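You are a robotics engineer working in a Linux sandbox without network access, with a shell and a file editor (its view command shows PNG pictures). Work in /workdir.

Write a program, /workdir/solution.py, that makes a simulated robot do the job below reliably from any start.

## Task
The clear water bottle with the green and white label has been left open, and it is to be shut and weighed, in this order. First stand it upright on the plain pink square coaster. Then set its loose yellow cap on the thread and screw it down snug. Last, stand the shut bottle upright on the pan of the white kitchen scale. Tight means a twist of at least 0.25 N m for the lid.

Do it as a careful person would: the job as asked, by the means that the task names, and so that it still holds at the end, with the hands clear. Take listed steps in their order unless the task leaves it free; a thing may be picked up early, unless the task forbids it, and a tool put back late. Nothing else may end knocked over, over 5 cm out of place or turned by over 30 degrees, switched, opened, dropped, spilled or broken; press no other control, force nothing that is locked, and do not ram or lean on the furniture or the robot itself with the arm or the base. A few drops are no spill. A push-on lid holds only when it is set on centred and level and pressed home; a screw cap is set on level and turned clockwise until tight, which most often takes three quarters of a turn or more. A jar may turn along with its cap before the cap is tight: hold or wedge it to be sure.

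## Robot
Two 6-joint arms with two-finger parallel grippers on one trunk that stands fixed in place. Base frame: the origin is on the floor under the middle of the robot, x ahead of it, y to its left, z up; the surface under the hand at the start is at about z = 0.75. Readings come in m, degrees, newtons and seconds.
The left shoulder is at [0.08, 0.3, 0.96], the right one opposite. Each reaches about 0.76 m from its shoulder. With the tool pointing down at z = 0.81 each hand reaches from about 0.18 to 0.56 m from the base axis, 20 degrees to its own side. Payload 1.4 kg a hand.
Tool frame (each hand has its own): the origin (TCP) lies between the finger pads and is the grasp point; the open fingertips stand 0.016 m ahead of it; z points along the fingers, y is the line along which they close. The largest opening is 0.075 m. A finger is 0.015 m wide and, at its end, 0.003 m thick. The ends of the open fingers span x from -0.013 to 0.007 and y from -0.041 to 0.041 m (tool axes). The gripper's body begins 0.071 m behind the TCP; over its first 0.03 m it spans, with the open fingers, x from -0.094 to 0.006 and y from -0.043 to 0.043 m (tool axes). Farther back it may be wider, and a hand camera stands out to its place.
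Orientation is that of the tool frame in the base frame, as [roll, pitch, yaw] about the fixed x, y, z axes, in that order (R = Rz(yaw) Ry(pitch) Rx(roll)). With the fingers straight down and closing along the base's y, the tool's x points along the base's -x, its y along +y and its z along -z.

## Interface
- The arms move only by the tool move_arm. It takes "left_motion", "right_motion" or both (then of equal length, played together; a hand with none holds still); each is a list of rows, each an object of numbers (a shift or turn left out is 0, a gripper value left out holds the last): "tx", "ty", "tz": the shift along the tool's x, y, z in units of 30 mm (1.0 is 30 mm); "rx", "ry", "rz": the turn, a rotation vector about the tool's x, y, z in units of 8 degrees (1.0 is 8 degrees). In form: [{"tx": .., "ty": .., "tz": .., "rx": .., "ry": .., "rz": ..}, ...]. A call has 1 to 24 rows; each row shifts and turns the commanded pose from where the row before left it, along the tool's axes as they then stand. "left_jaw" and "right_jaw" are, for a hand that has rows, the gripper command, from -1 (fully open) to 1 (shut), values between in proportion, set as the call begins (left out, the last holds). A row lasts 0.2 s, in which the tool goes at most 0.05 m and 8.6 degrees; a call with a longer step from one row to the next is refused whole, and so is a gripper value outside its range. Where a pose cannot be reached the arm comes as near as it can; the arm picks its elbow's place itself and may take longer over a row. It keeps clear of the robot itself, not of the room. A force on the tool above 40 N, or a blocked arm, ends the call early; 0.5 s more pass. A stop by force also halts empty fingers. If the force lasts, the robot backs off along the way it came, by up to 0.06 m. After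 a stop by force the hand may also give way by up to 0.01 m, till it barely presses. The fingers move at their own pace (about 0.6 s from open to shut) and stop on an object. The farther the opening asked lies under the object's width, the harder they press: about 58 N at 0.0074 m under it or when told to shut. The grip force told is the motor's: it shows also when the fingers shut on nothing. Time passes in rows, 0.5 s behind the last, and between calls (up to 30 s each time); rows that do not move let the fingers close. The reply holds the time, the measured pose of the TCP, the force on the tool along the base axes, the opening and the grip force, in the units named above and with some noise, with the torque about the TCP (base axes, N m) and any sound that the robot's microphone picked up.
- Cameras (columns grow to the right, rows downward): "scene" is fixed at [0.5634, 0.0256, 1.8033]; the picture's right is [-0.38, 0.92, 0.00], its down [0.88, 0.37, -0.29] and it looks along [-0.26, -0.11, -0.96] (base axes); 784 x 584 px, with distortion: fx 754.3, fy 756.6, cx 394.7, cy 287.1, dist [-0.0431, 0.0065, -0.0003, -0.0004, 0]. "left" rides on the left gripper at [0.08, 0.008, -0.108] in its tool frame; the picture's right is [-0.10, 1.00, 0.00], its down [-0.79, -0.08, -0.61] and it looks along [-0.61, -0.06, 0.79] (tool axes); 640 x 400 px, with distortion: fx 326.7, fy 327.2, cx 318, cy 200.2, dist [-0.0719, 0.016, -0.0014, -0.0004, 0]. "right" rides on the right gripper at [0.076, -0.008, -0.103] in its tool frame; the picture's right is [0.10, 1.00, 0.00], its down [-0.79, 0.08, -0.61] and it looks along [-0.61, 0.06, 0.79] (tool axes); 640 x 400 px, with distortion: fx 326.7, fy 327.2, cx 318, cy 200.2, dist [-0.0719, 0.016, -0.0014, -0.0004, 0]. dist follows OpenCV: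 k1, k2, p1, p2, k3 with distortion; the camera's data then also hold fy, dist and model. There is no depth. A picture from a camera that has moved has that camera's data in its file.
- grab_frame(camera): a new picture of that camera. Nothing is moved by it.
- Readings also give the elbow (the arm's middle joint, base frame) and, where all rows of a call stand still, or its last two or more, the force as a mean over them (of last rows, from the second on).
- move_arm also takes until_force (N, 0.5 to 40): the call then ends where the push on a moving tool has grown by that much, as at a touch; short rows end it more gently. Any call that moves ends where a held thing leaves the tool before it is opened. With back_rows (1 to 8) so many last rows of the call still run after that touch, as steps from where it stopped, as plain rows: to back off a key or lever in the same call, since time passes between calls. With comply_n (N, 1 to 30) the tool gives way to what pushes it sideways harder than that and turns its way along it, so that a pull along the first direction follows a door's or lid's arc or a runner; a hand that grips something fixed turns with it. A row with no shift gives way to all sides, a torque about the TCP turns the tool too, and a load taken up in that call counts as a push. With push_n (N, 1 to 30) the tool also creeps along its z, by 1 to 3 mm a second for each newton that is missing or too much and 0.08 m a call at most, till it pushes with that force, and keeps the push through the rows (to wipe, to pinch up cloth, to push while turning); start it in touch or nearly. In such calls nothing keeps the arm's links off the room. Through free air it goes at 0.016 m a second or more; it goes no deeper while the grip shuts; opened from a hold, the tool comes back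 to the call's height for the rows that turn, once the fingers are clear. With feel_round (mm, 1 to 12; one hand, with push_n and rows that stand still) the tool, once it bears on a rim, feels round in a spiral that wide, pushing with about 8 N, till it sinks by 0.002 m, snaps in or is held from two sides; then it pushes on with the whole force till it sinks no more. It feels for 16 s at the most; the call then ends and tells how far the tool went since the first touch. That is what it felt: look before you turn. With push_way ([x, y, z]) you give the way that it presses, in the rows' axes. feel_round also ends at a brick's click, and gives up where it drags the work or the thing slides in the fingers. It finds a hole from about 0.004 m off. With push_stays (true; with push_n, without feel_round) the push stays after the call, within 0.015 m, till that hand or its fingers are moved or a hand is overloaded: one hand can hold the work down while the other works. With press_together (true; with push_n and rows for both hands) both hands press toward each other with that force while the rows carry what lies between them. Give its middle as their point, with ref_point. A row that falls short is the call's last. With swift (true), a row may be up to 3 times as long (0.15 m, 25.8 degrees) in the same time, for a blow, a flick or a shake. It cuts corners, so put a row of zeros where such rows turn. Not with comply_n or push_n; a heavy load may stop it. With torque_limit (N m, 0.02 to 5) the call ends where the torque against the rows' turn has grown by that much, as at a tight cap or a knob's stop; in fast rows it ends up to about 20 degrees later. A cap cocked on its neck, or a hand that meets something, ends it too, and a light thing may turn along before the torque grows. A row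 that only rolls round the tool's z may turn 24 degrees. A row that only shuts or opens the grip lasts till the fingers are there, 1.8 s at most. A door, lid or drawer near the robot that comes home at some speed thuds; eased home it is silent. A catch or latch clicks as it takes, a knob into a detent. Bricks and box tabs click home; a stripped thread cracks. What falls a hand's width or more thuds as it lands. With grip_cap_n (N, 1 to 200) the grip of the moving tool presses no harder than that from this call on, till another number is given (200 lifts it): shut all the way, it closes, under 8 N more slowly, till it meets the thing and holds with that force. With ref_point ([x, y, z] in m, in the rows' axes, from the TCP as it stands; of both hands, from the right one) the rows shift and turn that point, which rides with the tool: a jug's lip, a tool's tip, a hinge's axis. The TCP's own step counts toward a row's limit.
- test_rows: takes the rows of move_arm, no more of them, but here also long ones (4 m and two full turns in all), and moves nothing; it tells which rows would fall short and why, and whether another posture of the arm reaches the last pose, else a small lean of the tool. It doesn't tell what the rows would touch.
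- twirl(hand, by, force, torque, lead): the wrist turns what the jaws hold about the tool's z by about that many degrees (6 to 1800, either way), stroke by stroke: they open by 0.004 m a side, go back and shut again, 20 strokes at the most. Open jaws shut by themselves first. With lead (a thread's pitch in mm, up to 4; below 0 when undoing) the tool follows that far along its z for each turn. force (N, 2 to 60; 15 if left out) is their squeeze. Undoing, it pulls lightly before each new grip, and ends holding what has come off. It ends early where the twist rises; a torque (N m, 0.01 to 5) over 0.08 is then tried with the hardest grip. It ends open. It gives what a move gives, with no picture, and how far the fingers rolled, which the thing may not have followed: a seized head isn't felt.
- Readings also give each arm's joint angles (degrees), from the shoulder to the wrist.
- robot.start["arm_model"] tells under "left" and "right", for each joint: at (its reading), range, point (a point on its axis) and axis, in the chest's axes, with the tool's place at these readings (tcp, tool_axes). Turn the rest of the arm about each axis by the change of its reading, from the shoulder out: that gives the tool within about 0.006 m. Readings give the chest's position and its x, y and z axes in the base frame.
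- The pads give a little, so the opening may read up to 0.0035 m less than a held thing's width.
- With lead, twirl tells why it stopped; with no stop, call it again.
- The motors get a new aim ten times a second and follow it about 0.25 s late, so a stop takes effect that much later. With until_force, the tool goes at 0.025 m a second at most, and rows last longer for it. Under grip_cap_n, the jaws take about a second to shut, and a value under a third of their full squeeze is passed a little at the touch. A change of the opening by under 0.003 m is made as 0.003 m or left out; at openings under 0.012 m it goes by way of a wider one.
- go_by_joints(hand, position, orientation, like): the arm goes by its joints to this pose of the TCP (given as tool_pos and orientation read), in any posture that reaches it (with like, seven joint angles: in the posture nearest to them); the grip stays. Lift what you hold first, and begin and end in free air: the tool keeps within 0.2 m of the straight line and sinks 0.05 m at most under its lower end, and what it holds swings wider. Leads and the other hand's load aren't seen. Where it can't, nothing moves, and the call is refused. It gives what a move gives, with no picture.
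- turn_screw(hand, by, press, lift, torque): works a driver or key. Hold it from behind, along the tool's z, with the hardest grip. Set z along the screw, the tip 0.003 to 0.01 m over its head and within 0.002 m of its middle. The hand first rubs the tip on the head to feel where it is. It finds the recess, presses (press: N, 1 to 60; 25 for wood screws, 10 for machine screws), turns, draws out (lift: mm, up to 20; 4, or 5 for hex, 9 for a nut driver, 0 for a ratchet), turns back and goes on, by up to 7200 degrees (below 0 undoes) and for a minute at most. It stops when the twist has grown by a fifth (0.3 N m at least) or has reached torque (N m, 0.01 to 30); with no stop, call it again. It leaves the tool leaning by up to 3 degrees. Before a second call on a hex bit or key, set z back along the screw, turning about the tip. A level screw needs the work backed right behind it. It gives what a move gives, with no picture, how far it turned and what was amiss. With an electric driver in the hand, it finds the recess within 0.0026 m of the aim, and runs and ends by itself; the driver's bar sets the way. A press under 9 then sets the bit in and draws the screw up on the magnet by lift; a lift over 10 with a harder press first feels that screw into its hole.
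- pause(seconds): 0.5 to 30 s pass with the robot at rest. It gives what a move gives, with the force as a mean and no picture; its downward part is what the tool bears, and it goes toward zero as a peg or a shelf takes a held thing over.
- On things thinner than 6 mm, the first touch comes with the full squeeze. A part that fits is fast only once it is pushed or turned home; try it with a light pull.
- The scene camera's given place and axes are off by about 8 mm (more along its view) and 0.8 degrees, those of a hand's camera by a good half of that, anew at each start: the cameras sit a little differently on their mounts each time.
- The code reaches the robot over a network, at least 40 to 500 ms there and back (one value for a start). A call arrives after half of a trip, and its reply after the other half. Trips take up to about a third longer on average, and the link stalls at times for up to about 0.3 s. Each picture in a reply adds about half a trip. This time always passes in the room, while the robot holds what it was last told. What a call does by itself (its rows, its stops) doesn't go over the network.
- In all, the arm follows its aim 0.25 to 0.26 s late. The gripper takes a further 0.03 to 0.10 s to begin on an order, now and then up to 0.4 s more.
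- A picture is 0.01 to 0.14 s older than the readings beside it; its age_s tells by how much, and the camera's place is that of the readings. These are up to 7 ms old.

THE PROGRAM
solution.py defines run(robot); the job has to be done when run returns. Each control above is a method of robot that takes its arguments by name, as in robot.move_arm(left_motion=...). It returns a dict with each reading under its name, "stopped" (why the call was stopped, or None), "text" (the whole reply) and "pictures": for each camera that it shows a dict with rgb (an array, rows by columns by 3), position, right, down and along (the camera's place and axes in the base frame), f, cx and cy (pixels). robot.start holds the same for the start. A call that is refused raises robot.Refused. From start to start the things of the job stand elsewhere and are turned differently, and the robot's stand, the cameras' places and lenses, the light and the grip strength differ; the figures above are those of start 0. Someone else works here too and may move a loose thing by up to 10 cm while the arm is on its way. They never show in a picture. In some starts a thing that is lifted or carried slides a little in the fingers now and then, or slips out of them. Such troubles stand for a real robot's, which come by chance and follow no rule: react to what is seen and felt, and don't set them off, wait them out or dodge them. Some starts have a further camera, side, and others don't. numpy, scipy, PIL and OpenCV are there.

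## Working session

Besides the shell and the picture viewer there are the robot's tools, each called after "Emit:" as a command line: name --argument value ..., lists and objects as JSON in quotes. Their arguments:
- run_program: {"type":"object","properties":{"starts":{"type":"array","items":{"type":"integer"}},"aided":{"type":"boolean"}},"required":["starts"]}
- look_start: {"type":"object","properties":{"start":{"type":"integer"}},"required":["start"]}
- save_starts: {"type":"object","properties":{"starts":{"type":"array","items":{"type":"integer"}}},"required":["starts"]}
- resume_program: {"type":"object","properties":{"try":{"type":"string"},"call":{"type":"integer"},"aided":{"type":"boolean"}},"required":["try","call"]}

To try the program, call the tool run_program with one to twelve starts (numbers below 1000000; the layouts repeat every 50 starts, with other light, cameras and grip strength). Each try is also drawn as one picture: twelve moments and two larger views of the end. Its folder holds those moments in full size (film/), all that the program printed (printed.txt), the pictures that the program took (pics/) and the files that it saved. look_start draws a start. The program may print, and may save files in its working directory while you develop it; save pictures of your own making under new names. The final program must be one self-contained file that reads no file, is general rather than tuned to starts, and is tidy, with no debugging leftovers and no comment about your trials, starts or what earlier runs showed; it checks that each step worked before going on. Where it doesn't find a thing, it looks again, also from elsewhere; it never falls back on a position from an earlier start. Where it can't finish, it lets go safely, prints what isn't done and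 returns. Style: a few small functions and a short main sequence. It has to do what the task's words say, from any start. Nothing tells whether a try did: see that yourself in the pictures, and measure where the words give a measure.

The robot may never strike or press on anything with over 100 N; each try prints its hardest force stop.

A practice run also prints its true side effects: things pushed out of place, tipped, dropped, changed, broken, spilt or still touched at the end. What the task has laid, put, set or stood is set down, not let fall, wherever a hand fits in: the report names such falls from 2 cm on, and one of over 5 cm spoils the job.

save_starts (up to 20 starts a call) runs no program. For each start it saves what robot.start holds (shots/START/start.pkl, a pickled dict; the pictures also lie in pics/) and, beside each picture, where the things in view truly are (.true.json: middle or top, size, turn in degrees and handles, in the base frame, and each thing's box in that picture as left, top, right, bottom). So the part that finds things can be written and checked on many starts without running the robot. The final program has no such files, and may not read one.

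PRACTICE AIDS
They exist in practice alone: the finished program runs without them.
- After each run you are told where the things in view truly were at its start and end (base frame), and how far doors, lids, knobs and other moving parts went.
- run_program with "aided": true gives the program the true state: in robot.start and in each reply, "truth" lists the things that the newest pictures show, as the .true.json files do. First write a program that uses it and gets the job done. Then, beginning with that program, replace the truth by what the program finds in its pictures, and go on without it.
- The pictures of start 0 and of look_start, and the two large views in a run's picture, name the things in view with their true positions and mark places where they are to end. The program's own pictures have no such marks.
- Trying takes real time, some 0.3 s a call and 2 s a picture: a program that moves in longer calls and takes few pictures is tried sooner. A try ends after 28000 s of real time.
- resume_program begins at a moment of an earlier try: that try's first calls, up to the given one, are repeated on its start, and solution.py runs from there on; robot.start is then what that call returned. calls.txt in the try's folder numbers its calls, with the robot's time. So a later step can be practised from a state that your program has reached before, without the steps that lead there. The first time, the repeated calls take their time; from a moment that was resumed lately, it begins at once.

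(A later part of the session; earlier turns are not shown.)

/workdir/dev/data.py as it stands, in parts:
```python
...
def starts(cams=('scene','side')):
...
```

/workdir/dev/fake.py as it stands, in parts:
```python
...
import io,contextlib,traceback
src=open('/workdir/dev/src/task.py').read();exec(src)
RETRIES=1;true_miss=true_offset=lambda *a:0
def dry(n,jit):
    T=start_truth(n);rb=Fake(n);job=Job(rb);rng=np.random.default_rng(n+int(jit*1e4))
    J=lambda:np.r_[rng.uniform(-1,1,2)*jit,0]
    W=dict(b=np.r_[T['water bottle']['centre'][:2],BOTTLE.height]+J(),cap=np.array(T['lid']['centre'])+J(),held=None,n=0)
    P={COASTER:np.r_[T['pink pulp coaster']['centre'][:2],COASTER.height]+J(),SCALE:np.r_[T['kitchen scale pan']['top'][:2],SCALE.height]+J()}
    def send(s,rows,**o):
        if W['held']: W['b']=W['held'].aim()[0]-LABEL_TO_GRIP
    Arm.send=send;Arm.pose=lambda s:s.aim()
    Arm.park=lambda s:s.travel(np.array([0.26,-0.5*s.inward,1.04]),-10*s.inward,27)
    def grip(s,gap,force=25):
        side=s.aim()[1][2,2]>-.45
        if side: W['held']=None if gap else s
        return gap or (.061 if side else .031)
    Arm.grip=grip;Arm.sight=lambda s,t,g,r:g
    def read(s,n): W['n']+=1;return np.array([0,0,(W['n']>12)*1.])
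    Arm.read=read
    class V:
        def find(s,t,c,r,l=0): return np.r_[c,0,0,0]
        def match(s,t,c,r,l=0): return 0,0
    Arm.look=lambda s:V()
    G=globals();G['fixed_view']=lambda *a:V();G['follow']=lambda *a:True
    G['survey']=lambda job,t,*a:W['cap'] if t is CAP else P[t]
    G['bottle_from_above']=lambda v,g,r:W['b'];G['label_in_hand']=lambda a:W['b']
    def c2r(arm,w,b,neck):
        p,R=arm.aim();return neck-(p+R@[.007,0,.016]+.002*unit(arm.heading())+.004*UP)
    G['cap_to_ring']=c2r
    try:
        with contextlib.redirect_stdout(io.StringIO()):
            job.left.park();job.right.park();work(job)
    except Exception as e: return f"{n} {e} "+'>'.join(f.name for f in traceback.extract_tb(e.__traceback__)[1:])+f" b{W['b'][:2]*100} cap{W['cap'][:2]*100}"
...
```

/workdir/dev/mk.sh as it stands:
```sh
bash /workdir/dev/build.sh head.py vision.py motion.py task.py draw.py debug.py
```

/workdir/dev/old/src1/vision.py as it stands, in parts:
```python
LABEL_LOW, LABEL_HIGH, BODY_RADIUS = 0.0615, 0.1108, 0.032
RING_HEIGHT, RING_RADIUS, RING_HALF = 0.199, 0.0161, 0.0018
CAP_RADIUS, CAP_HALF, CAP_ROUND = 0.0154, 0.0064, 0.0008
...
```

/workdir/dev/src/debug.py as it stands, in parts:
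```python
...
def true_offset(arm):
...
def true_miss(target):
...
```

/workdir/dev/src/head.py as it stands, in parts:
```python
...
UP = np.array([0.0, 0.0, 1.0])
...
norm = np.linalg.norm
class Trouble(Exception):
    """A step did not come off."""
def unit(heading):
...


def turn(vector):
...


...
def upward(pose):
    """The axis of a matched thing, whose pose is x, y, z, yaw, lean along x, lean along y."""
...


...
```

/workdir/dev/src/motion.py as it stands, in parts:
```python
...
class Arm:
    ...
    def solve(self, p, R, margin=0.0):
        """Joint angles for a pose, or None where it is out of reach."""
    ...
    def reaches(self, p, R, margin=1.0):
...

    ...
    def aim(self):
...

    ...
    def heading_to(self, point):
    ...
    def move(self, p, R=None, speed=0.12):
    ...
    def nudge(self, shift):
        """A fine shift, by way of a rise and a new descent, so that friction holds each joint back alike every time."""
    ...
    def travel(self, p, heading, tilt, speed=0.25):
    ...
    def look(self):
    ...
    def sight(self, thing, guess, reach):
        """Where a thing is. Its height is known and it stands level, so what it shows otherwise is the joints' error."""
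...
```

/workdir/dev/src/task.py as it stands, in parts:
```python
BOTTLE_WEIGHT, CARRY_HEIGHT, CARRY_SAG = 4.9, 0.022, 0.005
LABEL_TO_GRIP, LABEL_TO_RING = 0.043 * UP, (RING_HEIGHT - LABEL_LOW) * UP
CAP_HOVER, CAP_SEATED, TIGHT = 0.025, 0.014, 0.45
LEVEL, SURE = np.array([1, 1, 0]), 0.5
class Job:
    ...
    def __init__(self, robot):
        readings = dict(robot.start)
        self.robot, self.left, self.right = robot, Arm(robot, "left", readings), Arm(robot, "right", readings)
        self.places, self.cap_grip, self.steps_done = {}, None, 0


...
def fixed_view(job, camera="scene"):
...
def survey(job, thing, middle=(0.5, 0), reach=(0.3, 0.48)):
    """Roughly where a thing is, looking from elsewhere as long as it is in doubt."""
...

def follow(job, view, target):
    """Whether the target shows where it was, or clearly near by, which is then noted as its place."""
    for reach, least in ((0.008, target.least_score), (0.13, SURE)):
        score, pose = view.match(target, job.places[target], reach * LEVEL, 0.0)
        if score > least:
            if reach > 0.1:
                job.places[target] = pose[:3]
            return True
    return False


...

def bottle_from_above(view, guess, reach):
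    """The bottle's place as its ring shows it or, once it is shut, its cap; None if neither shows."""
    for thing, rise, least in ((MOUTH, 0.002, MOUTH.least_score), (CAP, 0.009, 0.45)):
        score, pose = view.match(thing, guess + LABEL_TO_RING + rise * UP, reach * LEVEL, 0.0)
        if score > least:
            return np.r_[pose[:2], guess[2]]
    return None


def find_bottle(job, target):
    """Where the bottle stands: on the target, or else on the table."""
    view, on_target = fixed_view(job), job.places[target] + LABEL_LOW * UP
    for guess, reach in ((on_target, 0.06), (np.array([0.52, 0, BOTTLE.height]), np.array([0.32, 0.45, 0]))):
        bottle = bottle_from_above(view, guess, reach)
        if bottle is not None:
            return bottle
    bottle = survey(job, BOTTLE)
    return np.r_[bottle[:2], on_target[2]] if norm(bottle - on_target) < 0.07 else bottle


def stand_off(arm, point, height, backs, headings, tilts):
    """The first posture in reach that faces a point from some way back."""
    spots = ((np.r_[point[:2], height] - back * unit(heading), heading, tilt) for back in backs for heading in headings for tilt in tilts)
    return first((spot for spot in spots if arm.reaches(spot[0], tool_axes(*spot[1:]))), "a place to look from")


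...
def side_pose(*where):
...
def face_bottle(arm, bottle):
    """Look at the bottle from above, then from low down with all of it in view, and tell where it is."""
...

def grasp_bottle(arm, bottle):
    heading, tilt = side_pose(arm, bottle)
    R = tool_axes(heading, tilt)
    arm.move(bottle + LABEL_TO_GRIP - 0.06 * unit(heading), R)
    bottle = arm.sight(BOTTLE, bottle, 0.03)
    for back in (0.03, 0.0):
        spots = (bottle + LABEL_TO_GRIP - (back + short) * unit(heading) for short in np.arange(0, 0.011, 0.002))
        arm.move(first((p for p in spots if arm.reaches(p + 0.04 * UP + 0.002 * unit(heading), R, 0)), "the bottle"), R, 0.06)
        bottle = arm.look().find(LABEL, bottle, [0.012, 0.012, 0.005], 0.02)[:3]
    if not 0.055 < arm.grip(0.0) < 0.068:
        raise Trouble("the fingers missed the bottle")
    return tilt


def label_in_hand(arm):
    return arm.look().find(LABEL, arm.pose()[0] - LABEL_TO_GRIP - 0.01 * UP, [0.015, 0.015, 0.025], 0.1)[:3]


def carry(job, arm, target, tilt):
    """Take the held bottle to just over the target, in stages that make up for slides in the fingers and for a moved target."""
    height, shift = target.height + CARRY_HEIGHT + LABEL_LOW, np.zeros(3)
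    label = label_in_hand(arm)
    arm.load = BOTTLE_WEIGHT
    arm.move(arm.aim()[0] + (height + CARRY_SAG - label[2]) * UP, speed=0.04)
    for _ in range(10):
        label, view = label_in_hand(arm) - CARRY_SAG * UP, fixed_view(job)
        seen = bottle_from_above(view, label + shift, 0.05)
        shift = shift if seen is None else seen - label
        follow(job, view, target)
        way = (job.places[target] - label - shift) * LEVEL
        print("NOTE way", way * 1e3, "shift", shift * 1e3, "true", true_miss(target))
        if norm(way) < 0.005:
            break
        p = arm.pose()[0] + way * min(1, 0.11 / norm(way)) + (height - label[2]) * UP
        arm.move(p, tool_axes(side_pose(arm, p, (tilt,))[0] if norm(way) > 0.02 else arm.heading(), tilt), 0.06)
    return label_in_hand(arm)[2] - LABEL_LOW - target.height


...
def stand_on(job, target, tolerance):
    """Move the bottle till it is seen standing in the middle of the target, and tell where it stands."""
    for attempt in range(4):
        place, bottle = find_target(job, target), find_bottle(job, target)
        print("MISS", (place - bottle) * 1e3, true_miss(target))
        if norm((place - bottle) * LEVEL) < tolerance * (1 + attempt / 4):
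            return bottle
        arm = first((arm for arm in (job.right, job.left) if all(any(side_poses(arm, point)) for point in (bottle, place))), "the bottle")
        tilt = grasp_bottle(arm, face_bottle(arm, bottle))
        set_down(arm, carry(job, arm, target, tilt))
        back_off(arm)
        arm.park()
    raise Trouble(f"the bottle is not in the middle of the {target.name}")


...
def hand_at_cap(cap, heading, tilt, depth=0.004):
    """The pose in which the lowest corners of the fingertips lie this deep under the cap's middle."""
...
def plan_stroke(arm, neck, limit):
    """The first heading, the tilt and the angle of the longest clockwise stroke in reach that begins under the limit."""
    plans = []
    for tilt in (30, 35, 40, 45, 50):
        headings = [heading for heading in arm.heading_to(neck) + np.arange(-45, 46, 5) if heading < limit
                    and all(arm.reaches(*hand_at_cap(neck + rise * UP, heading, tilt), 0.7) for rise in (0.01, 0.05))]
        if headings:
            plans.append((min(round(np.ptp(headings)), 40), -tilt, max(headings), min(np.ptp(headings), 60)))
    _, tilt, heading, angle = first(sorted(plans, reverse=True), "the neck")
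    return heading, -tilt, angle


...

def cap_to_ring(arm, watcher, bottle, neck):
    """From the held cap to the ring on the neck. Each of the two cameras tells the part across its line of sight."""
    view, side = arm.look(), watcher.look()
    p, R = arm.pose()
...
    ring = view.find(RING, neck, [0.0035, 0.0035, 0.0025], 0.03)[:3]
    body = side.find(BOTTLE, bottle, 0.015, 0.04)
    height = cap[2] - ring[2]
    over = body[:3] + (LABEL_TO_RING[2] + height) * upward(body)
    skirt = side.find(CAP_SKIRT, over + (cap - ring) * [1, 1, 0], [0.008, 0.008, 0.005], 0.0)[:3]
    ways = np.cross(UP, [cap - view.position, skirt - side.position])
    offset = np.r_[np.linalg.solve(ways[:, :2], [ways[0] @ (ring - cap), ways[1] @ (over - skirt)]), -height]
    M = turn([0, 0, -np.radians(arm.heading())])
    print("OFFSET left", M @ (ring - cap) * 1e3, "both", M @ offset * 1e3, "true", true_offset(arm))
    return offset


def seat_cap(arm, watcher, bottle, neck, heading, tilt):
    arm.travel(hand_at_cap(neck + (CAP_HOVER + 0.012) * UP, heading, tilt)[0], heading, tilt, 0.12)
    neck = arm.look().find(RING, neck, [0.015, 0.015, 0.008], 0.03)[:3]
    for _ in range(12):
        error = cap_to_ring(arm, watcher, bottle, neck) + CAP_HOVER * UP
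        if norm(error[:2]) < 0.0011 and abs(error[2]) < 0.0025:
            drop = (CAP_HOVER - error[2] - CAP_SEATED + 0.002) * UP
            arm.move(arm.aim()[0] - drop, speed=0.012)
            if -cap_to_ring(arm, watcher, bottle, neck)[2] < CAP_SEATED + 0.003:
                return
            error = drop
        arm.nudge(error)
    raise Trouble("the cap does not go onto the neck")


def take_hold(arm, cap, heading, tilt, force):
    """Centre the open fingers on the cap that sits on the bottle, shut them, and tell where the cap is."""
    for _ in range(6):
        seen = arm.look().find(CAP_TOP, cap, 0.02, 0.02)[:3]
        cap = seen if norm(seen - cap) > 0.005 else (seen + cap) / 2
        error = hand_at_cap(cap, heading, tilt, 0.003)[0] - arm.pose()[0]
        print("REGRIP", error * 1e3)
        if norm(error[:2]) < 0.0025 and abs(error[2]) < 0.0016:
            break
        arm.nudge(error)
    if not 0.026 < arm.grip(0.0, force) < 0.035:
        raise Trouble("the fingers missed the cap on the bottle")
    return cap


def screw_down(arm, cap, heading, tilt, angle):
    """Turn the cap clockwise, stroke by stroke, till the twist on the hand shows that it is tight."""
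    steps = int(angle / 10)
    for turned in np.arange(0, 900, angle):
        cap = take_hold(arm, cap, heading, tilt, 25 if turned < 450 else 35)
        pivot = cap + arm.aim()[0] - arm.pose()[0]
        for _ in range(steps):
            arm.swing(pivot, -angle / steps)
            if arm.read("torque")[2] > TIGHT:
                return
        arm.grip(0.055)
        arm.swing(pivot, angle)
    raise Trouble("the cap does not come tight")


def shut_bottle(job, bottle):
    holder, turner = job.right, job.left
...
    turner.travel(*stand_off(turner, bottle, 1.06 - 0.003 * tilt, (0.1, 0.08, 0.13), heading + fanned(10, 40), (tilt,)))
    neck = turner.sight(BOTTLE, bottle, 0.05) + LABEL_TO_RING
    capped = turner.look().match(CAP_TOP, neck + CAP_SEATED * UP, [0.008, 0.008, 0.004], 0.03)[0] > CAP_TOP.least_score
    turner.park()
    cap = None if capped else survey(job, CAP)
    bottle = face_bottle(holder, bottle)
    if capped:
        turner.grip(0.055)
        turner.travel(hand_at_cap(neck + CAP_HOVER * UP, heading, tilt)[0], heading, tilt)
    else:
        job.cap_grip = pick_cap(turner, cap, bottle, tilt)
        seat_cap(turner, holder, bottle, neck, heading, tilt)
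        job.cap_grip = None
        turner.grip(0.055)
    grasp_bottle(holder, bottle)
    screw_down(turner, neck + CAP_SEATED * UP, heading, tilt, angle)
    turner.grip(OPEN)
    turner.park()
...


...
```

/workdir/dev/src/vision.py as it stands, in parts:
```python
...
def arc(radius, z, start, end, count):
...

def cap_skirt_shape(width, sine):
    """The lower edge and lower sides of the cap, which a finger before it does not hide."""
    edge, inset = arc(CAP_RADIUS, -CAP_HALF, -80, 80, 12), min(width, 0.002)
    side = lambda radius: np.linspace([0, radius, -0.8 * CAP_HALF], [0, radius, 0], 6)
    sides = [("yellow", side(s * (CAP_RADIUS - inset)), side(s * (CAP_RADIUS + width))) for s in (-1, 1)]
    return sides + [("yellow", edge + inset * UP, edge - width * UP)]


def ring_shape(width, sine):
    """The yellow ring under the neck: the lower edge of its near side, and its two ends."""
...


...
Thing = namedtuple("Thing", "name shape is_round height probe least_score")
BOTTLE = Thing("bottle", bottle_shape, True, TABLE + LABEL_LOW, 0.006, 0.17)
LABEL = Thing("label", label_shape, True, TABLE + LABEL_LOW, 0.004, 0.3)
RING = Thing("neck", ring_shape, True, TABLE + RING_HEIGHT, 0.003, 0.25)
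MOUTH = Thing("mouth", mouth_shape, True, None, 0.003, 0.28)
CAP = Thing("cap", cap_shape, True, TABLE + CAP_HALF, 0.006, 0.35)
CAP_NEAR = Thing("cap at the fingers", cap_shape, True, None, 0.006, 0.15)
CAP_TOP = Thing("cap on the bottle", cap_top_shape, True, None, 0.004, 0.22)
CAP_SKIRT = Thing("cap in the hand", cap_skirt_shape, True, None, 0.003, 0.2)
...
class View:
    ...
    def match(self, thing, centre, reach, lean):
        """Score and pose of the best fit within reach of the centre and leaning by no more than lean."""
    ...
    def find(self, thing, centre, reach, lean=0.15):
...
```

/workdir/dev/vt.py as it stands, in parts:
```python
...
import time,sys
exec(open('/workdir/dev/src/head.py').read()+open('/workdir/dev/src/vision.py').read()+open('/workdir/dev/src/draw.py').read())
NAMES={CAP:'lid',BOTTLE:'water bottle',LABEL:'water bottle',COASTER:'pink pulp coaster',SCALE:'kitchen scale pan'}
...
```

View /tmp/m.png

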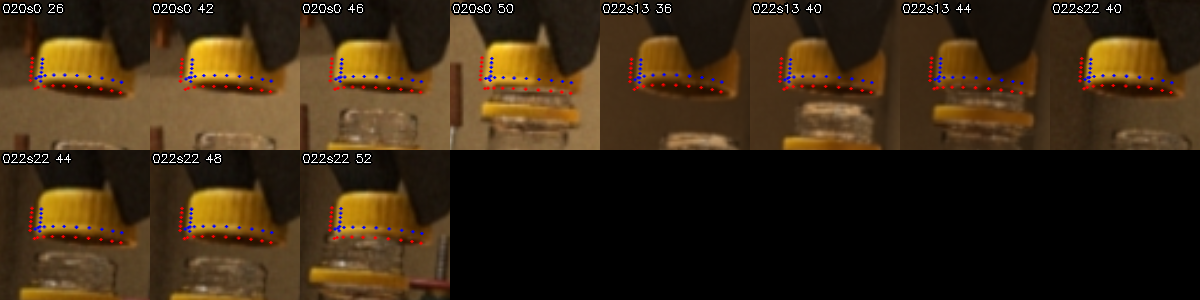

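```bash
cd /workdir; python3 - <<'E'
p='dev/src/vision.py';s=open(p).read()
a=s.index("def cap_skirt_shape");b=s.index("def ring_shape")
s=s[:a]+'''def cap_skirt_shape(width, sine):
    """The lower edge and the left side of the cap, which the finger before it does not hide."""
    edge, inset = arc(CAP_RADIUS, -CAP_HALF, -80, 50, 10), min(width, 0.002)
    side = lambda radius: np.linspace([0, -radius, -0.8 * CAP_HALF], [0, -radius, 0.3 * CAP_HALF], 6)
    return [("yellow", side(RING_RADIUS - inset), side(RING_RADIUS + width)), ("yellow", edge + inset * UP, edge - width * UP)]


'''+s[b:]
s=s.replace("TABLE + LABEL_LOW, 0.006, 0.17)","TABLE + LABEL_LOW, 0.006, 0.2)")
open(p,'w').write(s)

p='dev/src/task.py';s=open(p).read()
s=s.replace("CAP_HOVER, CAP_SEATED, TIGHT = 0.025, 0.014, 0.45","CAP_HOVER, CAP_SEATED, CAP_LOOSE, TIGHT = 0.027, 0.015, 0.05, 0.45")
a=s.index("def cap_to_ring");b=s.index("def take_hold")
s=s[:a]+'''def cap_to_ring(arm, watcher, bottle, neck):
    """From the held cap to the ring on the neck. Each of the two cameras tells the part across its line of sight."""
    view, side = arm.look(), watcher.look()
    p, R = arm.pose()
    cap = view.find(CAP_NEAR, p + R @ [0.002, 0, 0.013], 0.01, 0.05)[:3]
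    ring = view.find(RING, neck, [0.0035, 0.0035, 0.0025], 0.03)[:3]
    body = side.find(BOTTLE, bottle, 0.015, 0.04)
    skirt = side.find(CAP_SKIRT, body[:3] + (LABEL_TO_RING[2] + 0.003) * upward(body) + cap - ring, 0.007, 0.0)[:3]
    over = body[:3] + (skirt - body[:3])[2] * upward(body)
    ways = np.cross(UP, [cap - view.position, skirt - side.position])
    level = np.linalg.solve(ways[:, :2], [ways[0] @ (ring - cap), ways[1] @ (over - skirt)])
    offset = np.r_[level, (body[:3] + LABEL_TO_RING - skirt)[2]]
    M = turn([0, 0, -np.radians(arm.heading())])
    print("OFFSET left", M @ (ring - cap) * 1e3, "both", M @ offset * 1e3, "true", true_offset(arm))
    return offset


def seat_cap(arm, watcher, bottle, neck, heading, tilt):
    """Centre the cap over the neck and lower it, again and again till it is seen to sit on the thread."""
    arm.travel(hand_at_cap(neck + (CAP_HOVER + 0.008) * UP, heading, tilt)[0], heading, tilt, 0.12)
    neck = arm.look().find(RING, neck, [0.015, 0.015, 0.008], 0.03)[:3]
    for _ in range(15):
        error = cap_to_ring(arm, watcher, bottle, neck) + CAP_HOVER * UP
        if norm(error[:2]) < 0.0011 and abs(error[2]) < 0.0025:
            drop = (CAP_HOVER - error[2] - CAP_SEATED + 0.002) * UP
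            arm.move(arm.aim()[0] - drop, speed=0.012)
            offset = cap_to_ring(arm, watcher, bottle, neck)
            if norm(offset[:2]) < 0.0025 and -offset[2] < CAP_SEATED + 0.003:
                return
            error = drop
        arm.nudge(error)
    raise Trouble("the cap does not go onto the neck")


'''+s[b:]
s=s.replace("find(CAP_TOP, cap, 0.02, 0.02)","find(CAP_TOP, cap, [0.015, 0.015, 0.007], 0.02)")
s=s.replace("arm.grip(0.055)\n        arm.swing","arm.grip(CAP_LOOSE)\n        arm.swing").replace("turner.grip(0.055)","turner.grip(CAP_LOOSE)")
s=s.replace("arm.reaches(*hand_at_cap(neck + rise * UP, heading, tilt), 0.7) for rise in (0.01, 0.05))]","arm.reaches(*hand_at_cap(neck + shift, heading, tilt), 0.7) for shift in shifts)]")
s=s.replace("""    plans = []
    for tilt in (30, 35, 40, 45, 50):""","""    plans, shifts = [], (0.01 * UP, 0.04 * UP + 0.008 * unit(arm.heading_to(neck)))
    for tilt in (30, 35, 40, 45, 50, 55):""")
s=s.replace("""    heading, tilt, angle = plan_stroke(turner, bottle + LABEL_TO_RING, side_pose(holder, bottle)[0] - 50)
    print("PLAN", side_pose(holder, bottle)[0], heading, tilt, angle)
""","""    limit = side_pose(holder, bottle)[0] - 50
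    heading, tilt, _ = plan_stroke(turner, bottle + LABEL_TO_RING, limit)
""")
s=s.replace("""    capped = turner.look()""","""    heading, tilt, angle = plan_stroke(turner, neck, limit)
    print("PLAN", limit + 50, heading, tilt, angle)
    capped = turner.look()""")
s=s.replace("neck + CAP_SEATED * UP, [0.008, 0.008, 0.004], 0.03)[0] > CAP_TOP.least_score","neck + 0.012 * UP, [0.008, 0.008, 0.005], 0.03)[0] > 0.28")
# grip height
s=s.replace("def grasp_bottle(arm, bottle):","def grasp_bottle(arm, bottle, rise):")
a=s.index("def grasp_bottle");b=s.index("def label_in_hand")
s=s[:a]+s[a:b].replace("LABEL_TO_GRIP","rise")+s[b:]
s=s.replace("grasp_bottle(arm, face_bottle(arm, bottle))","grasp_bottle(arm, bottle, LABEL_TO_GRIP)").replace("grasp_bottle(holder, bottle)","grasp_bottle(holder, bottle, LABEL_TO_HOLD)")
s=s.replace("LABEL_TO_GRIP, LABEL_TO_RING = 0.043 * UP,","LABEL_TO_GRIP, LABEL_TO_HOLD, LABEL_TO_RING = 0.043 * UP, 0.024 * UP,")
# finding the bottle
a=s.index("def bottle_from_above");b=s.index("def stand_off")
s=s[:a]+'''def bottle_from_above(view, guess, reach):
    """The bottle's place as its cap shows it or, while it is open, its ring; None if neither shows."""
    for thing, rise, least in ((CAP, 0.009, SURE), (MOUTH, 0.002, MOUTH.least_score)):
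        score, pose = view.match(thing, guess + LABEL_TO_RING + rise * UP, reach * LEVEL, 0.0)
        if score > least:
            return np.r_[pose[:2], guess[2]]
    return None


def find_bottle(job, target):
    """Where the bottle stands, on the target or else on the table: as the scene camera shows it, unless that has misled."""
    on_target, bottle = job.places[target] + LABEL_LOW * UP, None
    if not job.misled:
        view = fixed_view(job)
        for guess, reach in ((on_target, 0.04), (job.bottle, 0.12), (np.array([0.57, -0.03, BOTTLE.height]), 0.29)):
            if bottle is None and guess is not None:
                bottle = bottle_from_above(view, guess, reach)
    if bottle is None:
        bottle = survey(job, BOTTLE)
    job.misled = False
    job.bottle = np.r_[bottle[:2], BOTTLE.height]
    return np.r_[bottle[:2], on_target[2]] if norm((bottle - on_target) * LEVEL) < 0.07 else job.bottle


'''+s[b:]
s=s.replace("self.places, self.cap_grip, self.steps_done = {}, None, 0","self.places, self.bottle, self.misled, self.cap_grip, self.steps_done = {}, None, False, None, 0")
s=s.replace("""        tilt = grasp_bottle(arm, bottle, LABEL_TO_GRIP)""","""        job.misled = True
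        bottle = face_bottle(arm, bottle)
        job.misled = False
        tilt = grasp_bottle(arm, bottle, LABEL_TO_GRIP)""")
s=s.replace("""        follow(job, view, target)
        way""","""        job.bottle = np.r_[(label + shift)[:2], BOTTLE.height]
        follow(job, view, target)
        way""")
s=s.replace('print("MISS", (place - bottle) * 1e3,','print("MISS", (place - bottle)[:2] * 1e3,').replace('print("NOTE way", way * 1e3, "shift", shift * 1e3, "true", true_miss(target))','print("WAY", way[:2] * 1e3, "shift", shift[:2] * 1e3, "true", true_miss(target))')
open(p,'w').write(s)
E
bash dev/mk.sh; cd dev; cat > e30.py <<'E'
from vt import *
B=[];o=[]
for sh in starts(('scene',)):
    v=view(sh);T=sh['T'];b=np.array(T['water bottle']['centre']);B.append(b);g=np.array([.57,-.03,.949])
    s,p=v.match(CAP,np.r_[.5,.1,.958],[.3,.35,0],0);s2,p2=v.match(MOUTH,g+.002*UP,[.29,.29,0],0)
    o.append(f"{sh['start']}:{s*100:.0f}/{s2*100:.0f}{'' if norm((p2[:3]-b)[:2])<.04 else 'BAD'}")
print(' '.join(o));print(np.min(B,0)*100,np.max(B,0)*100)
E
python3 e30.py;  OMP_NUM_THREADS=1 python3 fake.py 0.012
```

```text
0:45/47 1:46/38 2:47/48 3:48/44 4:48/48 5:52/43 6:45/42 7:52/46 8:41/38 9:49/45 10:52/47 11:59/39 12:46/44 13:45/42 14:42/52 15:50/43 16:33/39 17:50/44 18:45/52 19:44/37 20:54/42 21:30/49 22:45/43 23:50/45 24:49/40 25:52/43 26:47/44 27:40/40 28:62/39 29:43/38 30:41/40 31:53/48 32:53/38 33:43/50 34:47/38 35:63/40 36:43/47 37:55/38 38:51/46 39:26/37
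[ 41.8 -21.5  85.6] [76.9 12.3 85.6]
jitter 0.012
```

```bash
cd /workdir; python3 - <<'E'
p='dev/src/task.py';s=open(p).read()
s=s.replace('''def bottle_from_above(view, guess, reach):
    """The bottle's place as its cap shows it or, while it is open, its ring; None if neither shows."""
    for thing, rise, least in ((CAP, 0.009, SURE), (MOUTH, 0.002, MOUTH.least_score)):
        score, pose = view.match(thing, guess + LABEL_TO_RING + rise * UP, reach * LEVEL, 0.0)
        if score > least:
            return np.r_[pose[:2], guess[2]]
    return None
''','''def bottle_from_above(job, view, guess, reach):
    """The bottle's place as its cap shows it or, while it is open, its ring; None if that does not show."""
    thing, rise = (CAP, 0.009) if job.capped else (MOUTH, 0.002)
    score, pose = view.match(thing, guess + LABEL_TO_RING + rise * UP, reach * LEVEL, 0.0)
    return np.r_[pose[:2], guess[2]] if score > thing.least_score else None
''')
s=s.replace("bottle_from_above(view,","bottle_from_above(job, view,")
s=s.replace("self.places, self.bottle, self.misled, self.cap_grip, self.steps_done = {}, None, False, None, 0","self.places, self.bottle, self.misled = {}, None, False\n        self.cap_grip, self.capped, self.steps_done = None, False, 0")
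s=s.replace("    capped = turner.look()","    job.capped = turner.look()").replace("None if capped else","None if job.capped else").replace("    if capped:","    if job.capped:")
s=s.replace("        job.cap_grip = None\n        turner.grip","        job.cap_grip, job.capped = None, True\n        turner.grip")
open(p,'w').write(s)
p='dev/fake.py';s=open(p).read();s=s.replace("lambda v,g,r:W['b']","lambda j,v,g,r:W['b']");open(p,'w').write(s)
E
bash dev/mk.sh
```

```text
(no output)
```

Emit:
run_program --starts '[13,22,6,32]' --aided true

```text
start 13: the program ran to its end; ended at 319 s after 239 calls; force stops 0; side effects: none; picture: runs/025_start13/film.png
truly, at the start (base frame, m): water bottle middle [0.464, -0.01, 0.856], turned -56.0 degrees; pink pulp coaster middle [0.342, -0.055, 0.751], turned 149.0 degrees; kitchen scale pan top [0.4, -0.3, 0.768], turned -90.0 degrees; kitchen scale middle [0.382, -0.3, 0.759], turned -90.0 degrees; kitchen scale tare button middle [0.296, -0.355, 0.769], slid to -0.0 (shut 0.0, open 0.002); lid middle [0.382, 0.17, 0.756], turned -90.0 degrees; rough cream art board middle [0.605, 0.26, 0.751], turned -88.0 degrees; middle bench drawer middle [0.478, 0.251, 0.63], slid to 0.0 (shut 0.0, open 0.36); blank art board middle [0.61, 0.41, 0.751], turned -92.0 degrees; right bench drawer middle [0.478, -0.364, 0.63], slid to 0.0 (shut 0.0, open 0.36); pink cards in an open sleeve middle [0.37, -0.55, 0.751], turned -90.0 degrees; sponge middle [0.6, 0.115, 0.766]; blue wave gift box lid middle [0.59, -0.59, 0.779], turned -88.0 degrees; blank art board middle [0.61, 0.56, 0.751], turned -87.0 degrees; blue wave gift box middle [0.59, -0.59, 0.77], turned -88.0 degrees; dish of rice paste middle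 [0.78, 0.29, 0.761], turned -90.0 degrees
truly, at the end (base frame, m): water bottle middle [0.397, -0.297, 0.874], turned -52.0 degrees; pink pulp coaster middle [0.342, -0.055, 0.751], turned 149.0 degrees; kitchen scale pan top [0.4, -0.3, 0.768], turned -90.0 degrees; lid middle [0.397, -0.297, 0.978], turned -11.0 degrees; pink cards in an open sleeve middle [0.37, -0.55, 0.751], turned -90.0 degrees; kitchen scale tare button middle [0.296, -0.355, 0.769], slid to -0.0 (shut 0.0, open 0.002); kitchen scale middle [0.382, -0.3, 0.759], turned -90.0 degrees; blue wave gift box lid middle [0.59, -0.59, 0.779], turned -88.0 degrees; blue wave gift box middle [0.59, -0.59, 0.77], turned -88.0 degrees
truly, parts that move: kitchen scale tare button slides from 0 (shut) to 2 (open) mm: -0 at the start, -0 to -0 on the way, -0 at the end; middle bench drawer slides from 0 (shut) to 360 (open) mm: 0 at the start, 0 to 0 on the way, 0 at the end; right bench drawer slides from 0 (shut) to 360 (open) mm: 0 at the start, 0 to 0 on the way, 0 at the end
0.1 0.1 0.1] gap 60.5 tz 0.0 [('wat', 0.875, 1, -52.0), ('lid', 0.978, 1, -11.0)]
     r t310 lag [ 0.3  0.2 -0.5] [0.1 0.1 0.2] gap 74.9 tz 0.0 [('wat', 0.874, 0, -52.0), ('lid', 0.978, 0, -11.0)]
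111 sc follow scale 0.62 d[0.7 2.2 0. ] lean[0. 0.] err[ 7.3 -7.1  0. ] tilt None
112 sc bottle_from_above cap 0.71 d[-1.9  3.8 -0. ] lean[0. 0.] err[ 7.7 -8.5 -2. ] tilt 0
MISS [ 1.9 -3.8] [ 3. -3.]
                                                                                                                                                                                                                                                                                                                                                                                                                                                                                                                                                                                                                                                                                                                                                                                                                                                                                                                                                                                                                                                                                                                                                                                                                                                                                                                                                                                                                                                                                                                                                                                                                                                                                                                                                                                                                                                                                                                                                                                                                                                                                                                                                                                    .

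start 22: the program ran to its end; ended at 351 s after 251 calls; force stops 0; side effects: none; picture: runs/025_start22/film.png
truly, at the start (base frame, m): water bottle middle [0.579, 0.092, 0.856], turned -179.0 degrees; pink pulp coaster middle [0.41, 0.302, 0.751], turned 74.0 degrees; kitchen scale pan top [0.548, -0.132, 0.768], turned -90.0 degrees; kitchen scale tare button middle [0.444, -0.187, 0.769], slid to -0.0 (shut 0.0, open 0.002); lid middle [0.53, 0.338, 0.756], turned -90.0 degrees; pink cards in an open sleeve middle [0.47, -0.5, 0.751], turned -90.0 degrees; kitchen scale middle [0.53, -0.132, 0.759], turned -90.0 degrees; right bench drawer middle [0.578, -0.314, 0.63], slid to 0.0 (shut 0.0, open 0.36); middle bench drawer middle [0.578, 0.301, 0.63], slid to 0.0 (shut 0.0, open 0.36); rough cream art board middle [0.705, 0.31, 0.751], turned -88.0 degrees; sponge middle [0.7, 0.165, 0.766]; blank art board middle [0.71, 0.46, 0.751], turned -92.0 degrees; blue wave gift box lid middle [0.69, -0.54, 0.779], turned -88.0 degrees; blue wave gift box middle [0.69, -0.54, 0.77], turned -88.0 degrees
truly, at the end (base frame, m): water bottle middle [0.544, -0.13, 0.874], turned 160.0 degrees; pink pulp coaster middle [0.41, 0.302, 0.751], turned 74.0 degrees; kitchen scale pan top [0.548, -0.132, 0.768], turned -90.0 degrees; pink cards in an open sleeve middle [0.47, -0.5, 0.751], turned -90.0 degrees; kitchen scale tare button middle [0.444, -0.187, 0.769], slid to -0.0 (shut 0.0, open 0.002)
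truly, parts that move: kitchen scale tare button slides from 0 (shut) to 2 (open) mm: -0 at the start, -0 to -0 on the way, -0 at the end; right bench drawer slides from 0 (shut) to 360 (open) mm: 0 at the start, 0 to 0 on the way, 0 at the end; middle bench drawer slides from 0 (shut) to 360 (open) mm: 0 at the start, 0 to 0 on the way, 0 at the end
 -0.2] gap 60.0 tz -0.02 [('wat', 0.88, 1, 160.0), ('lid', 0.984, 1, -4.0)]
     r t341 lag [-2.8  0.9 -3.2] [-0.2  0.1  0. ] gap 75.0 tz 0.03 [('wat', 0.874, 0, 160.0), ('lid', 0.978, 0, -4.0)]
109 sc follow scale 0.72 d[-0.   0.1  0. ] lean[0. 0.] err[ 3.7 -0.8  0. ] tilt None
110 sc bottle_from_above cap 0.64 d[-4.1  2.8 -0. ] lean[0. 0.] err[ 3.7 -0.  -2. ] tilt 0
MISS [ 4.1 -2.8] [ 4. -2.]
                                                                                                                                                                                                                                                                                                                                                                                                                                                                                                                                                                                                                                                                                                                                                                                                                                                                                                                                                                                                                                                                                                                                                                                                                                                                                                                                                                                                                                                                                                                                                                                                                                                                                                                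                                                                                                                                                                                                                                                                                                                                                                                                                                                                    .

start 6: the program ran to its end; ended at 251 s after 193 calls; force stops 0; side effects: none; picture: runs/025_start6/film.png
truly, at the start (base frame, m): water bottle middle [0.769, -0.032, 0.856], turned -60.0 degrees; pink pulp coaster middle [0.468, 0.124, 0.751], turned -138.0 degrees; kitchen scale pan top [0.554, -0.25, 0.768], turned -90.0 degrees; kitchen scale tare button middle [0.45, -0.305, 0.769], slid to -0.0 (shut 0.0, open 0.002); kitchen scale middle [0.536, -0.25, 0.759], turned -90.0 degrees; lid middle [0.536, 0.22, 0.756], turned -90.0 degrees; pink cards in an open sleeve middle [0.42, -0.5, 0.751], turned -90.0 degrees; right bench drawer middle [0.528, -0.314, 0.63], slid to 0.0 (shut 0.0, open 0.36); middle bench drawer middle [0.528, 0.301, 0.63], slid to 0.0 (shut 0.0, open 0.36); rough cream art board middle [0.655, 0.31, 0.751], turned -88.0 degrees; sponge middle [0.65, 0.165, 0.766]; blank art board middle [0.66, 0.46, 0.751], turned -92.0 degrees; blue wave gift box lid middle [0.64, -0.54, 0.779], turned -88.0 degrees; blue wave gift box middle [0.64, -0.54, 0.77], turned -88.0 degrees; blank art board middle [0.66, 0.61, 0.751], turned -87.0 degrees
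truly, at the end (base frame, m): water bottle middle [0.538, -0.267, 0.874], turned -102.0 degrees; pink pulp coaster middle [0.468, 0.124, 0.751], turned -139.0 degrees; kitchen scale pan top [0.554, -0.25, 0.768], turned -90.0 degrees; pink cards in an open sleeve middle [0.42, -0.5, 0.751], turned -90.0 degrees; lid middle [0.538, -0.267, 0.978], turned -26.0 degrees; kitchen scale tare button middle [0.45, -0.305, 0.769], slid to -0.0 (shut 0.0, open 0.002)
truly, parts that move: kitchen scale tare button slides from 0 (shut) to 2 (open) mm: -0 at the start, -0 to -0 on the way, -0 at the end; right bench drawer slides from 0 (shut) to 360 (open) mm: 0 at the start, 0 to 0 on the way, 0 at the end; middle bench drawer slides from 0 (shut) to 360 (open) mm: 0 at the start, 0 to 0 on the way, 0 at the end; sealer arm turns from -28 (shut) to 0 (open) degrees: -28 at the start, -28 to -28 on the way, -28 at the end; water mister trigger turns from 0 (shut) to 20 (open) degrees: -0 at the start, -0 to -0 on the way, -0 at the end; sealer timer dial turns from -60 (shut) to 60 (open) degrees: -60 at the start, -60 to -60 on the way, -60 at the end
p 60.3 tz -0.01 [('wat', 0.876, 4, -74.0), ('lid', 0.979, 4, 2.0)]
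     r t241 lag [-0.9 -3.5 -2.7] [-0.2  0.4 -0.2] gap 75.1 tz -0.02 [('wat', 0.875, 0, -73.0), ('lid', 0.978, 0, 2.0)]
 88 sc follow scale 0.65 d[-0.7  1.8  0. ] lean[0. 0.] err[-13.7  -3.9   0. ] tilt None
 89 sc bottle_from_above cap 0.69 d[-18.5 -15.8  -0. ] lean[0. 0.] err[-15.5  -4.5  -2. ] tilt 0
MISS [18.5 15.8] [16. 17.]
                                                                                                                                                                                                                                                                                                                                                                                                                                                                                                                                                                                                                                                                                                                                                                                                                                                                                                                                                                                                                                                                                                                                                                                                                                                                                                                                                                                                                                                                                                                                                                                                                                                                                                                                                                                                                                                                                                                                                                                                                                                                                                                                                     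                               .

start 32: the program ran to its end; ended at 109 s after 65 calls; force stops 0; side effects: none; picture: runs/025_start32/film.png
truly, at the start (base frame, m): water bottle middle [0.607, -0.215, 0.856], turned 168.0 degrees; pink pulp coaster middle [0.471, -0.142, 0.751], turned -130.0 degrees; kitchen scale pan top [0.548, -0.371, 0.768], turned -90.0 degrees; kitchen scale tare button middle [0.444, -0.426, 0.769], slid to -0.0 (shut 0.0, open 0.002); kitchen scale middle [0.53, -0.371, 0.759], turned -90.0 degrees; lid middle [0.53, 0.099, 0.756], turned -90.0 degrees; pink cards in an open sleeve middle [0.47, -0.55, 0.751], turned -90.0 degrees; middle bench drawer middle [0.578, 0.251, 0.63], slid to 0.0 (shut 0.0, open 0.36); right bench drawer middle [0.578, -0.364, 0.63], slid to 0.0 (shut 0.0, open 0.36); rough cream art board middle [0.705, 0.26, 0.751], turned -88.0 degrees; blank art board middle [0.71, 0.41, 0.751], turned -92.0 degrees; sponge middle [0.7, 0.115, 0.766]; blue wave gift box lid middle [0.69, -0.59, 0.779], turned -88.0 degrees; blue wave gift box middle [0.69, -0.59, 0.77], turned -88.0 degrees; blank art board middle [0.71, 0.56, 0.751], turned -87.0 degrees
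truly, at the end (base frame, m): water bottle middle [0.474, -0.141, 0.858], turned -164.0 degrees; pink pulp coaster middle [0.471, -0.142, 0.751], turned -130.0 degrees; kitchen scale pan top [0.548, -0.371, 0.768], turned -90.0 degrees; kitchen scale middle [0.53, -0.371, 0.759], turned -90.0 degrees; kitchen scale tare button middle [0.444, -0.426, 0.769], slid to -0.0 (shut 0.0, open 0.002); lid middle [0.53, 0.099, 0.756], turned -90.0 degrees; right bench drawer middle [0.578, -0.364, 0.63], slid to 0.0 (shut 0.0, open 0.36); pink cards in an open sleeve middle [0.47, -0.55, 0.751], turned -90.0 degrees; sponge middle [0.7, 0.115, 0.766]
truly, parts that move: kitchen scale tare button slides from 0 (shut) to 2 (open) mm: -0 at the start, -0 to -0 on the way, -0 at the end; middle bench drawer slides from 0 (shut) to 360 (open) mm: 0 at the start, 0 to 0 on the way, 0 at the end; right bench drawer slides from 0 (shut) to 360 (open) mm: 0 at the start, 0 to 0 on the way, 0 at the end; sealer arm turns from -28 (shut) to 0 (open) degrees: -28 at the start, -28 to -28 on the way, -28 at the end
^^^^^^^^^^^^^^^^^^^^^^^^^^^^^^^^^^^^^^^
  File "solution.py", line 365, in move
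    self.play(self.line(p, self.aim()[1] if R is None else R, speed))
              ~~~~~~~~~^^^^^^^^^^^^^^^^^^^^^^^^^^^^^^^^^^^^^^^^^^^^^
  File "solution.py", line 336, in line
    raise Trouble(f"the {self.side} hand does not reach {p.round(2)}")
<run_path>.Trouble: the right hand does not reach [ 0.4 -0.2  0.8]

                                                                                                                                                                                                                                                                                                                                                                                                                                                                                                                                                                                                                                                                                                                                                                                                                                                                                                                                                                                                                                                                                                                                                                                                                                                                                                                                                                                                                                                                                                                                                                                                                                                                                                                                                                                                                                                                                                                                                                                                                                                                                                                                                                  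                  .
```

```bash
cd /workdir; python3 dev/rep.py 025
```

```text
== 025_start13
  @4 MISS [-120.2 -47.6] [-122. -45.]
  @22 MISS [1.6 -1.2] [0. 1.]
  @23 PLAN 74.7 -6.9 30 60
  @69 Trouble: the label is not where it was expected
  @71 MISS [-1.6 -1.4] [0. 1.]
  @72 PLAN 74.5 -6.9 30 60
  @91 MISS [56.4 -247.7] [56. -244.]
  @112 MISS [1.9 -3.8] [3. -3.]
  offsets 9 ['[0. 0. -27.3] T[1.  0.1 -28.5]) 1 0)', '[-1.5 -0.3 -16.7] T[0.  0.  -18.5]) 1 0)'] regrips 10
  tz 9 12 7 12 12 12 12 10 8 11 9 8 11 9 11 8 9 13 10 8 10 13 7 12 26 47
  max tilt 1 lid 5 time 317.4
  low bottle:mouth=8 face_b:bottl=29 grasp_:bottl=22 grasp_:label=24 follow:coast=26 shut_b:bottl=39 shut_b:top=15 cap_to:neck=41 cap_to:bottl=40 bottle:cap=6 follow:scale=28
== 025_start22
  @4 MISS [-168.6 206.9] [-169. 210.]
  @26 MISS [-1. -0.8] [0. -1.]
  @27 PLAN 59.4 5.5 30 50.0
  @45 Trouble: the neck is not where it was expected
  @47 MISS [-1.1 -0.9] [0. -1.]
  @48 PLAN 59.4 5.5 30 50.0
  @83 MISS [141. -432.3] [140. -434.]
  @110 MISS [4.1 -2.8] [4. -2.]
  offsets 5 ['[-0.1 0. -25.7] T[-1.1 -0.9 -26.5]) 0 0)', '[0. -0.9 -13.8] T[0.  0.  -14.5]) 0 0)'] regrips 9
  tz 9 12 6 9 11 11 12 16 9 12 11 13 12 13 11 12 13 14 10 7 16 1 9 9 23 38 41 56
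  max tilt 2 lid 5 time 349.9
  low bottle:mouth=6 face_b:bottl=34 grasp_:bottl=31 follow:coast=24 shut_b:bottl=40 shut_b:top=17 seat_c:neck=34 cap_to:neck=17 bottle:cap=1 follow:scale=37
== 025_start32
  @4 MISS [-133.4 73.8] [-136. 73.]
  @23 MISS [-1.7 2.2] [-3. -1.]
  @24 PLAN 28.5 -21.5 55 54.9
  @28 Trouble: the bottle is not where it was expected
  offsets 0 [] regrips 0
  tz 
  max tilt 1 lid 0 time 108.8
  low bottle:mouth=9 face_b:bottl=37 grasp_:bottl=19 follow:coast=24 shut_b:bottl=25 shut_b:top=28
== 025_start6
  @4 MISS [-294.2 153.7] [-301. 156.]
  @28 MISS [-2. 1.] [-3. 1.]
  @29 PLAN 46.1 -5.0 30 60
  @62 MISS [80.2 -373.] [83. -375.]
  @89 MISS [18.5 15.8] [16. 17.]
  offsets 3 ['[-0.1 0.1 -27.5] T[0.9 1.1 -27.5]) 1 0)', '[0.4 0.1 -13.5] T[-0.2 2.  -13.5]) 1 1)'] regrips 7
  tz 10 9 12 15 10 10 13 10 12 12 9 14 8 12 11 12 13 12 7 10 12 13 11 9 22 43 53
  max tilt 5 lid 5 time 249.6
  low bottle:mouth=21 face_b:bottl=35 grasp_:bottl=23 grasp_:label=33 follow:coast=26 shut_b:bottl=40 shut_b:top=17 cap_to:bottl=34 bottle:cap=10 follow:scale=11
```

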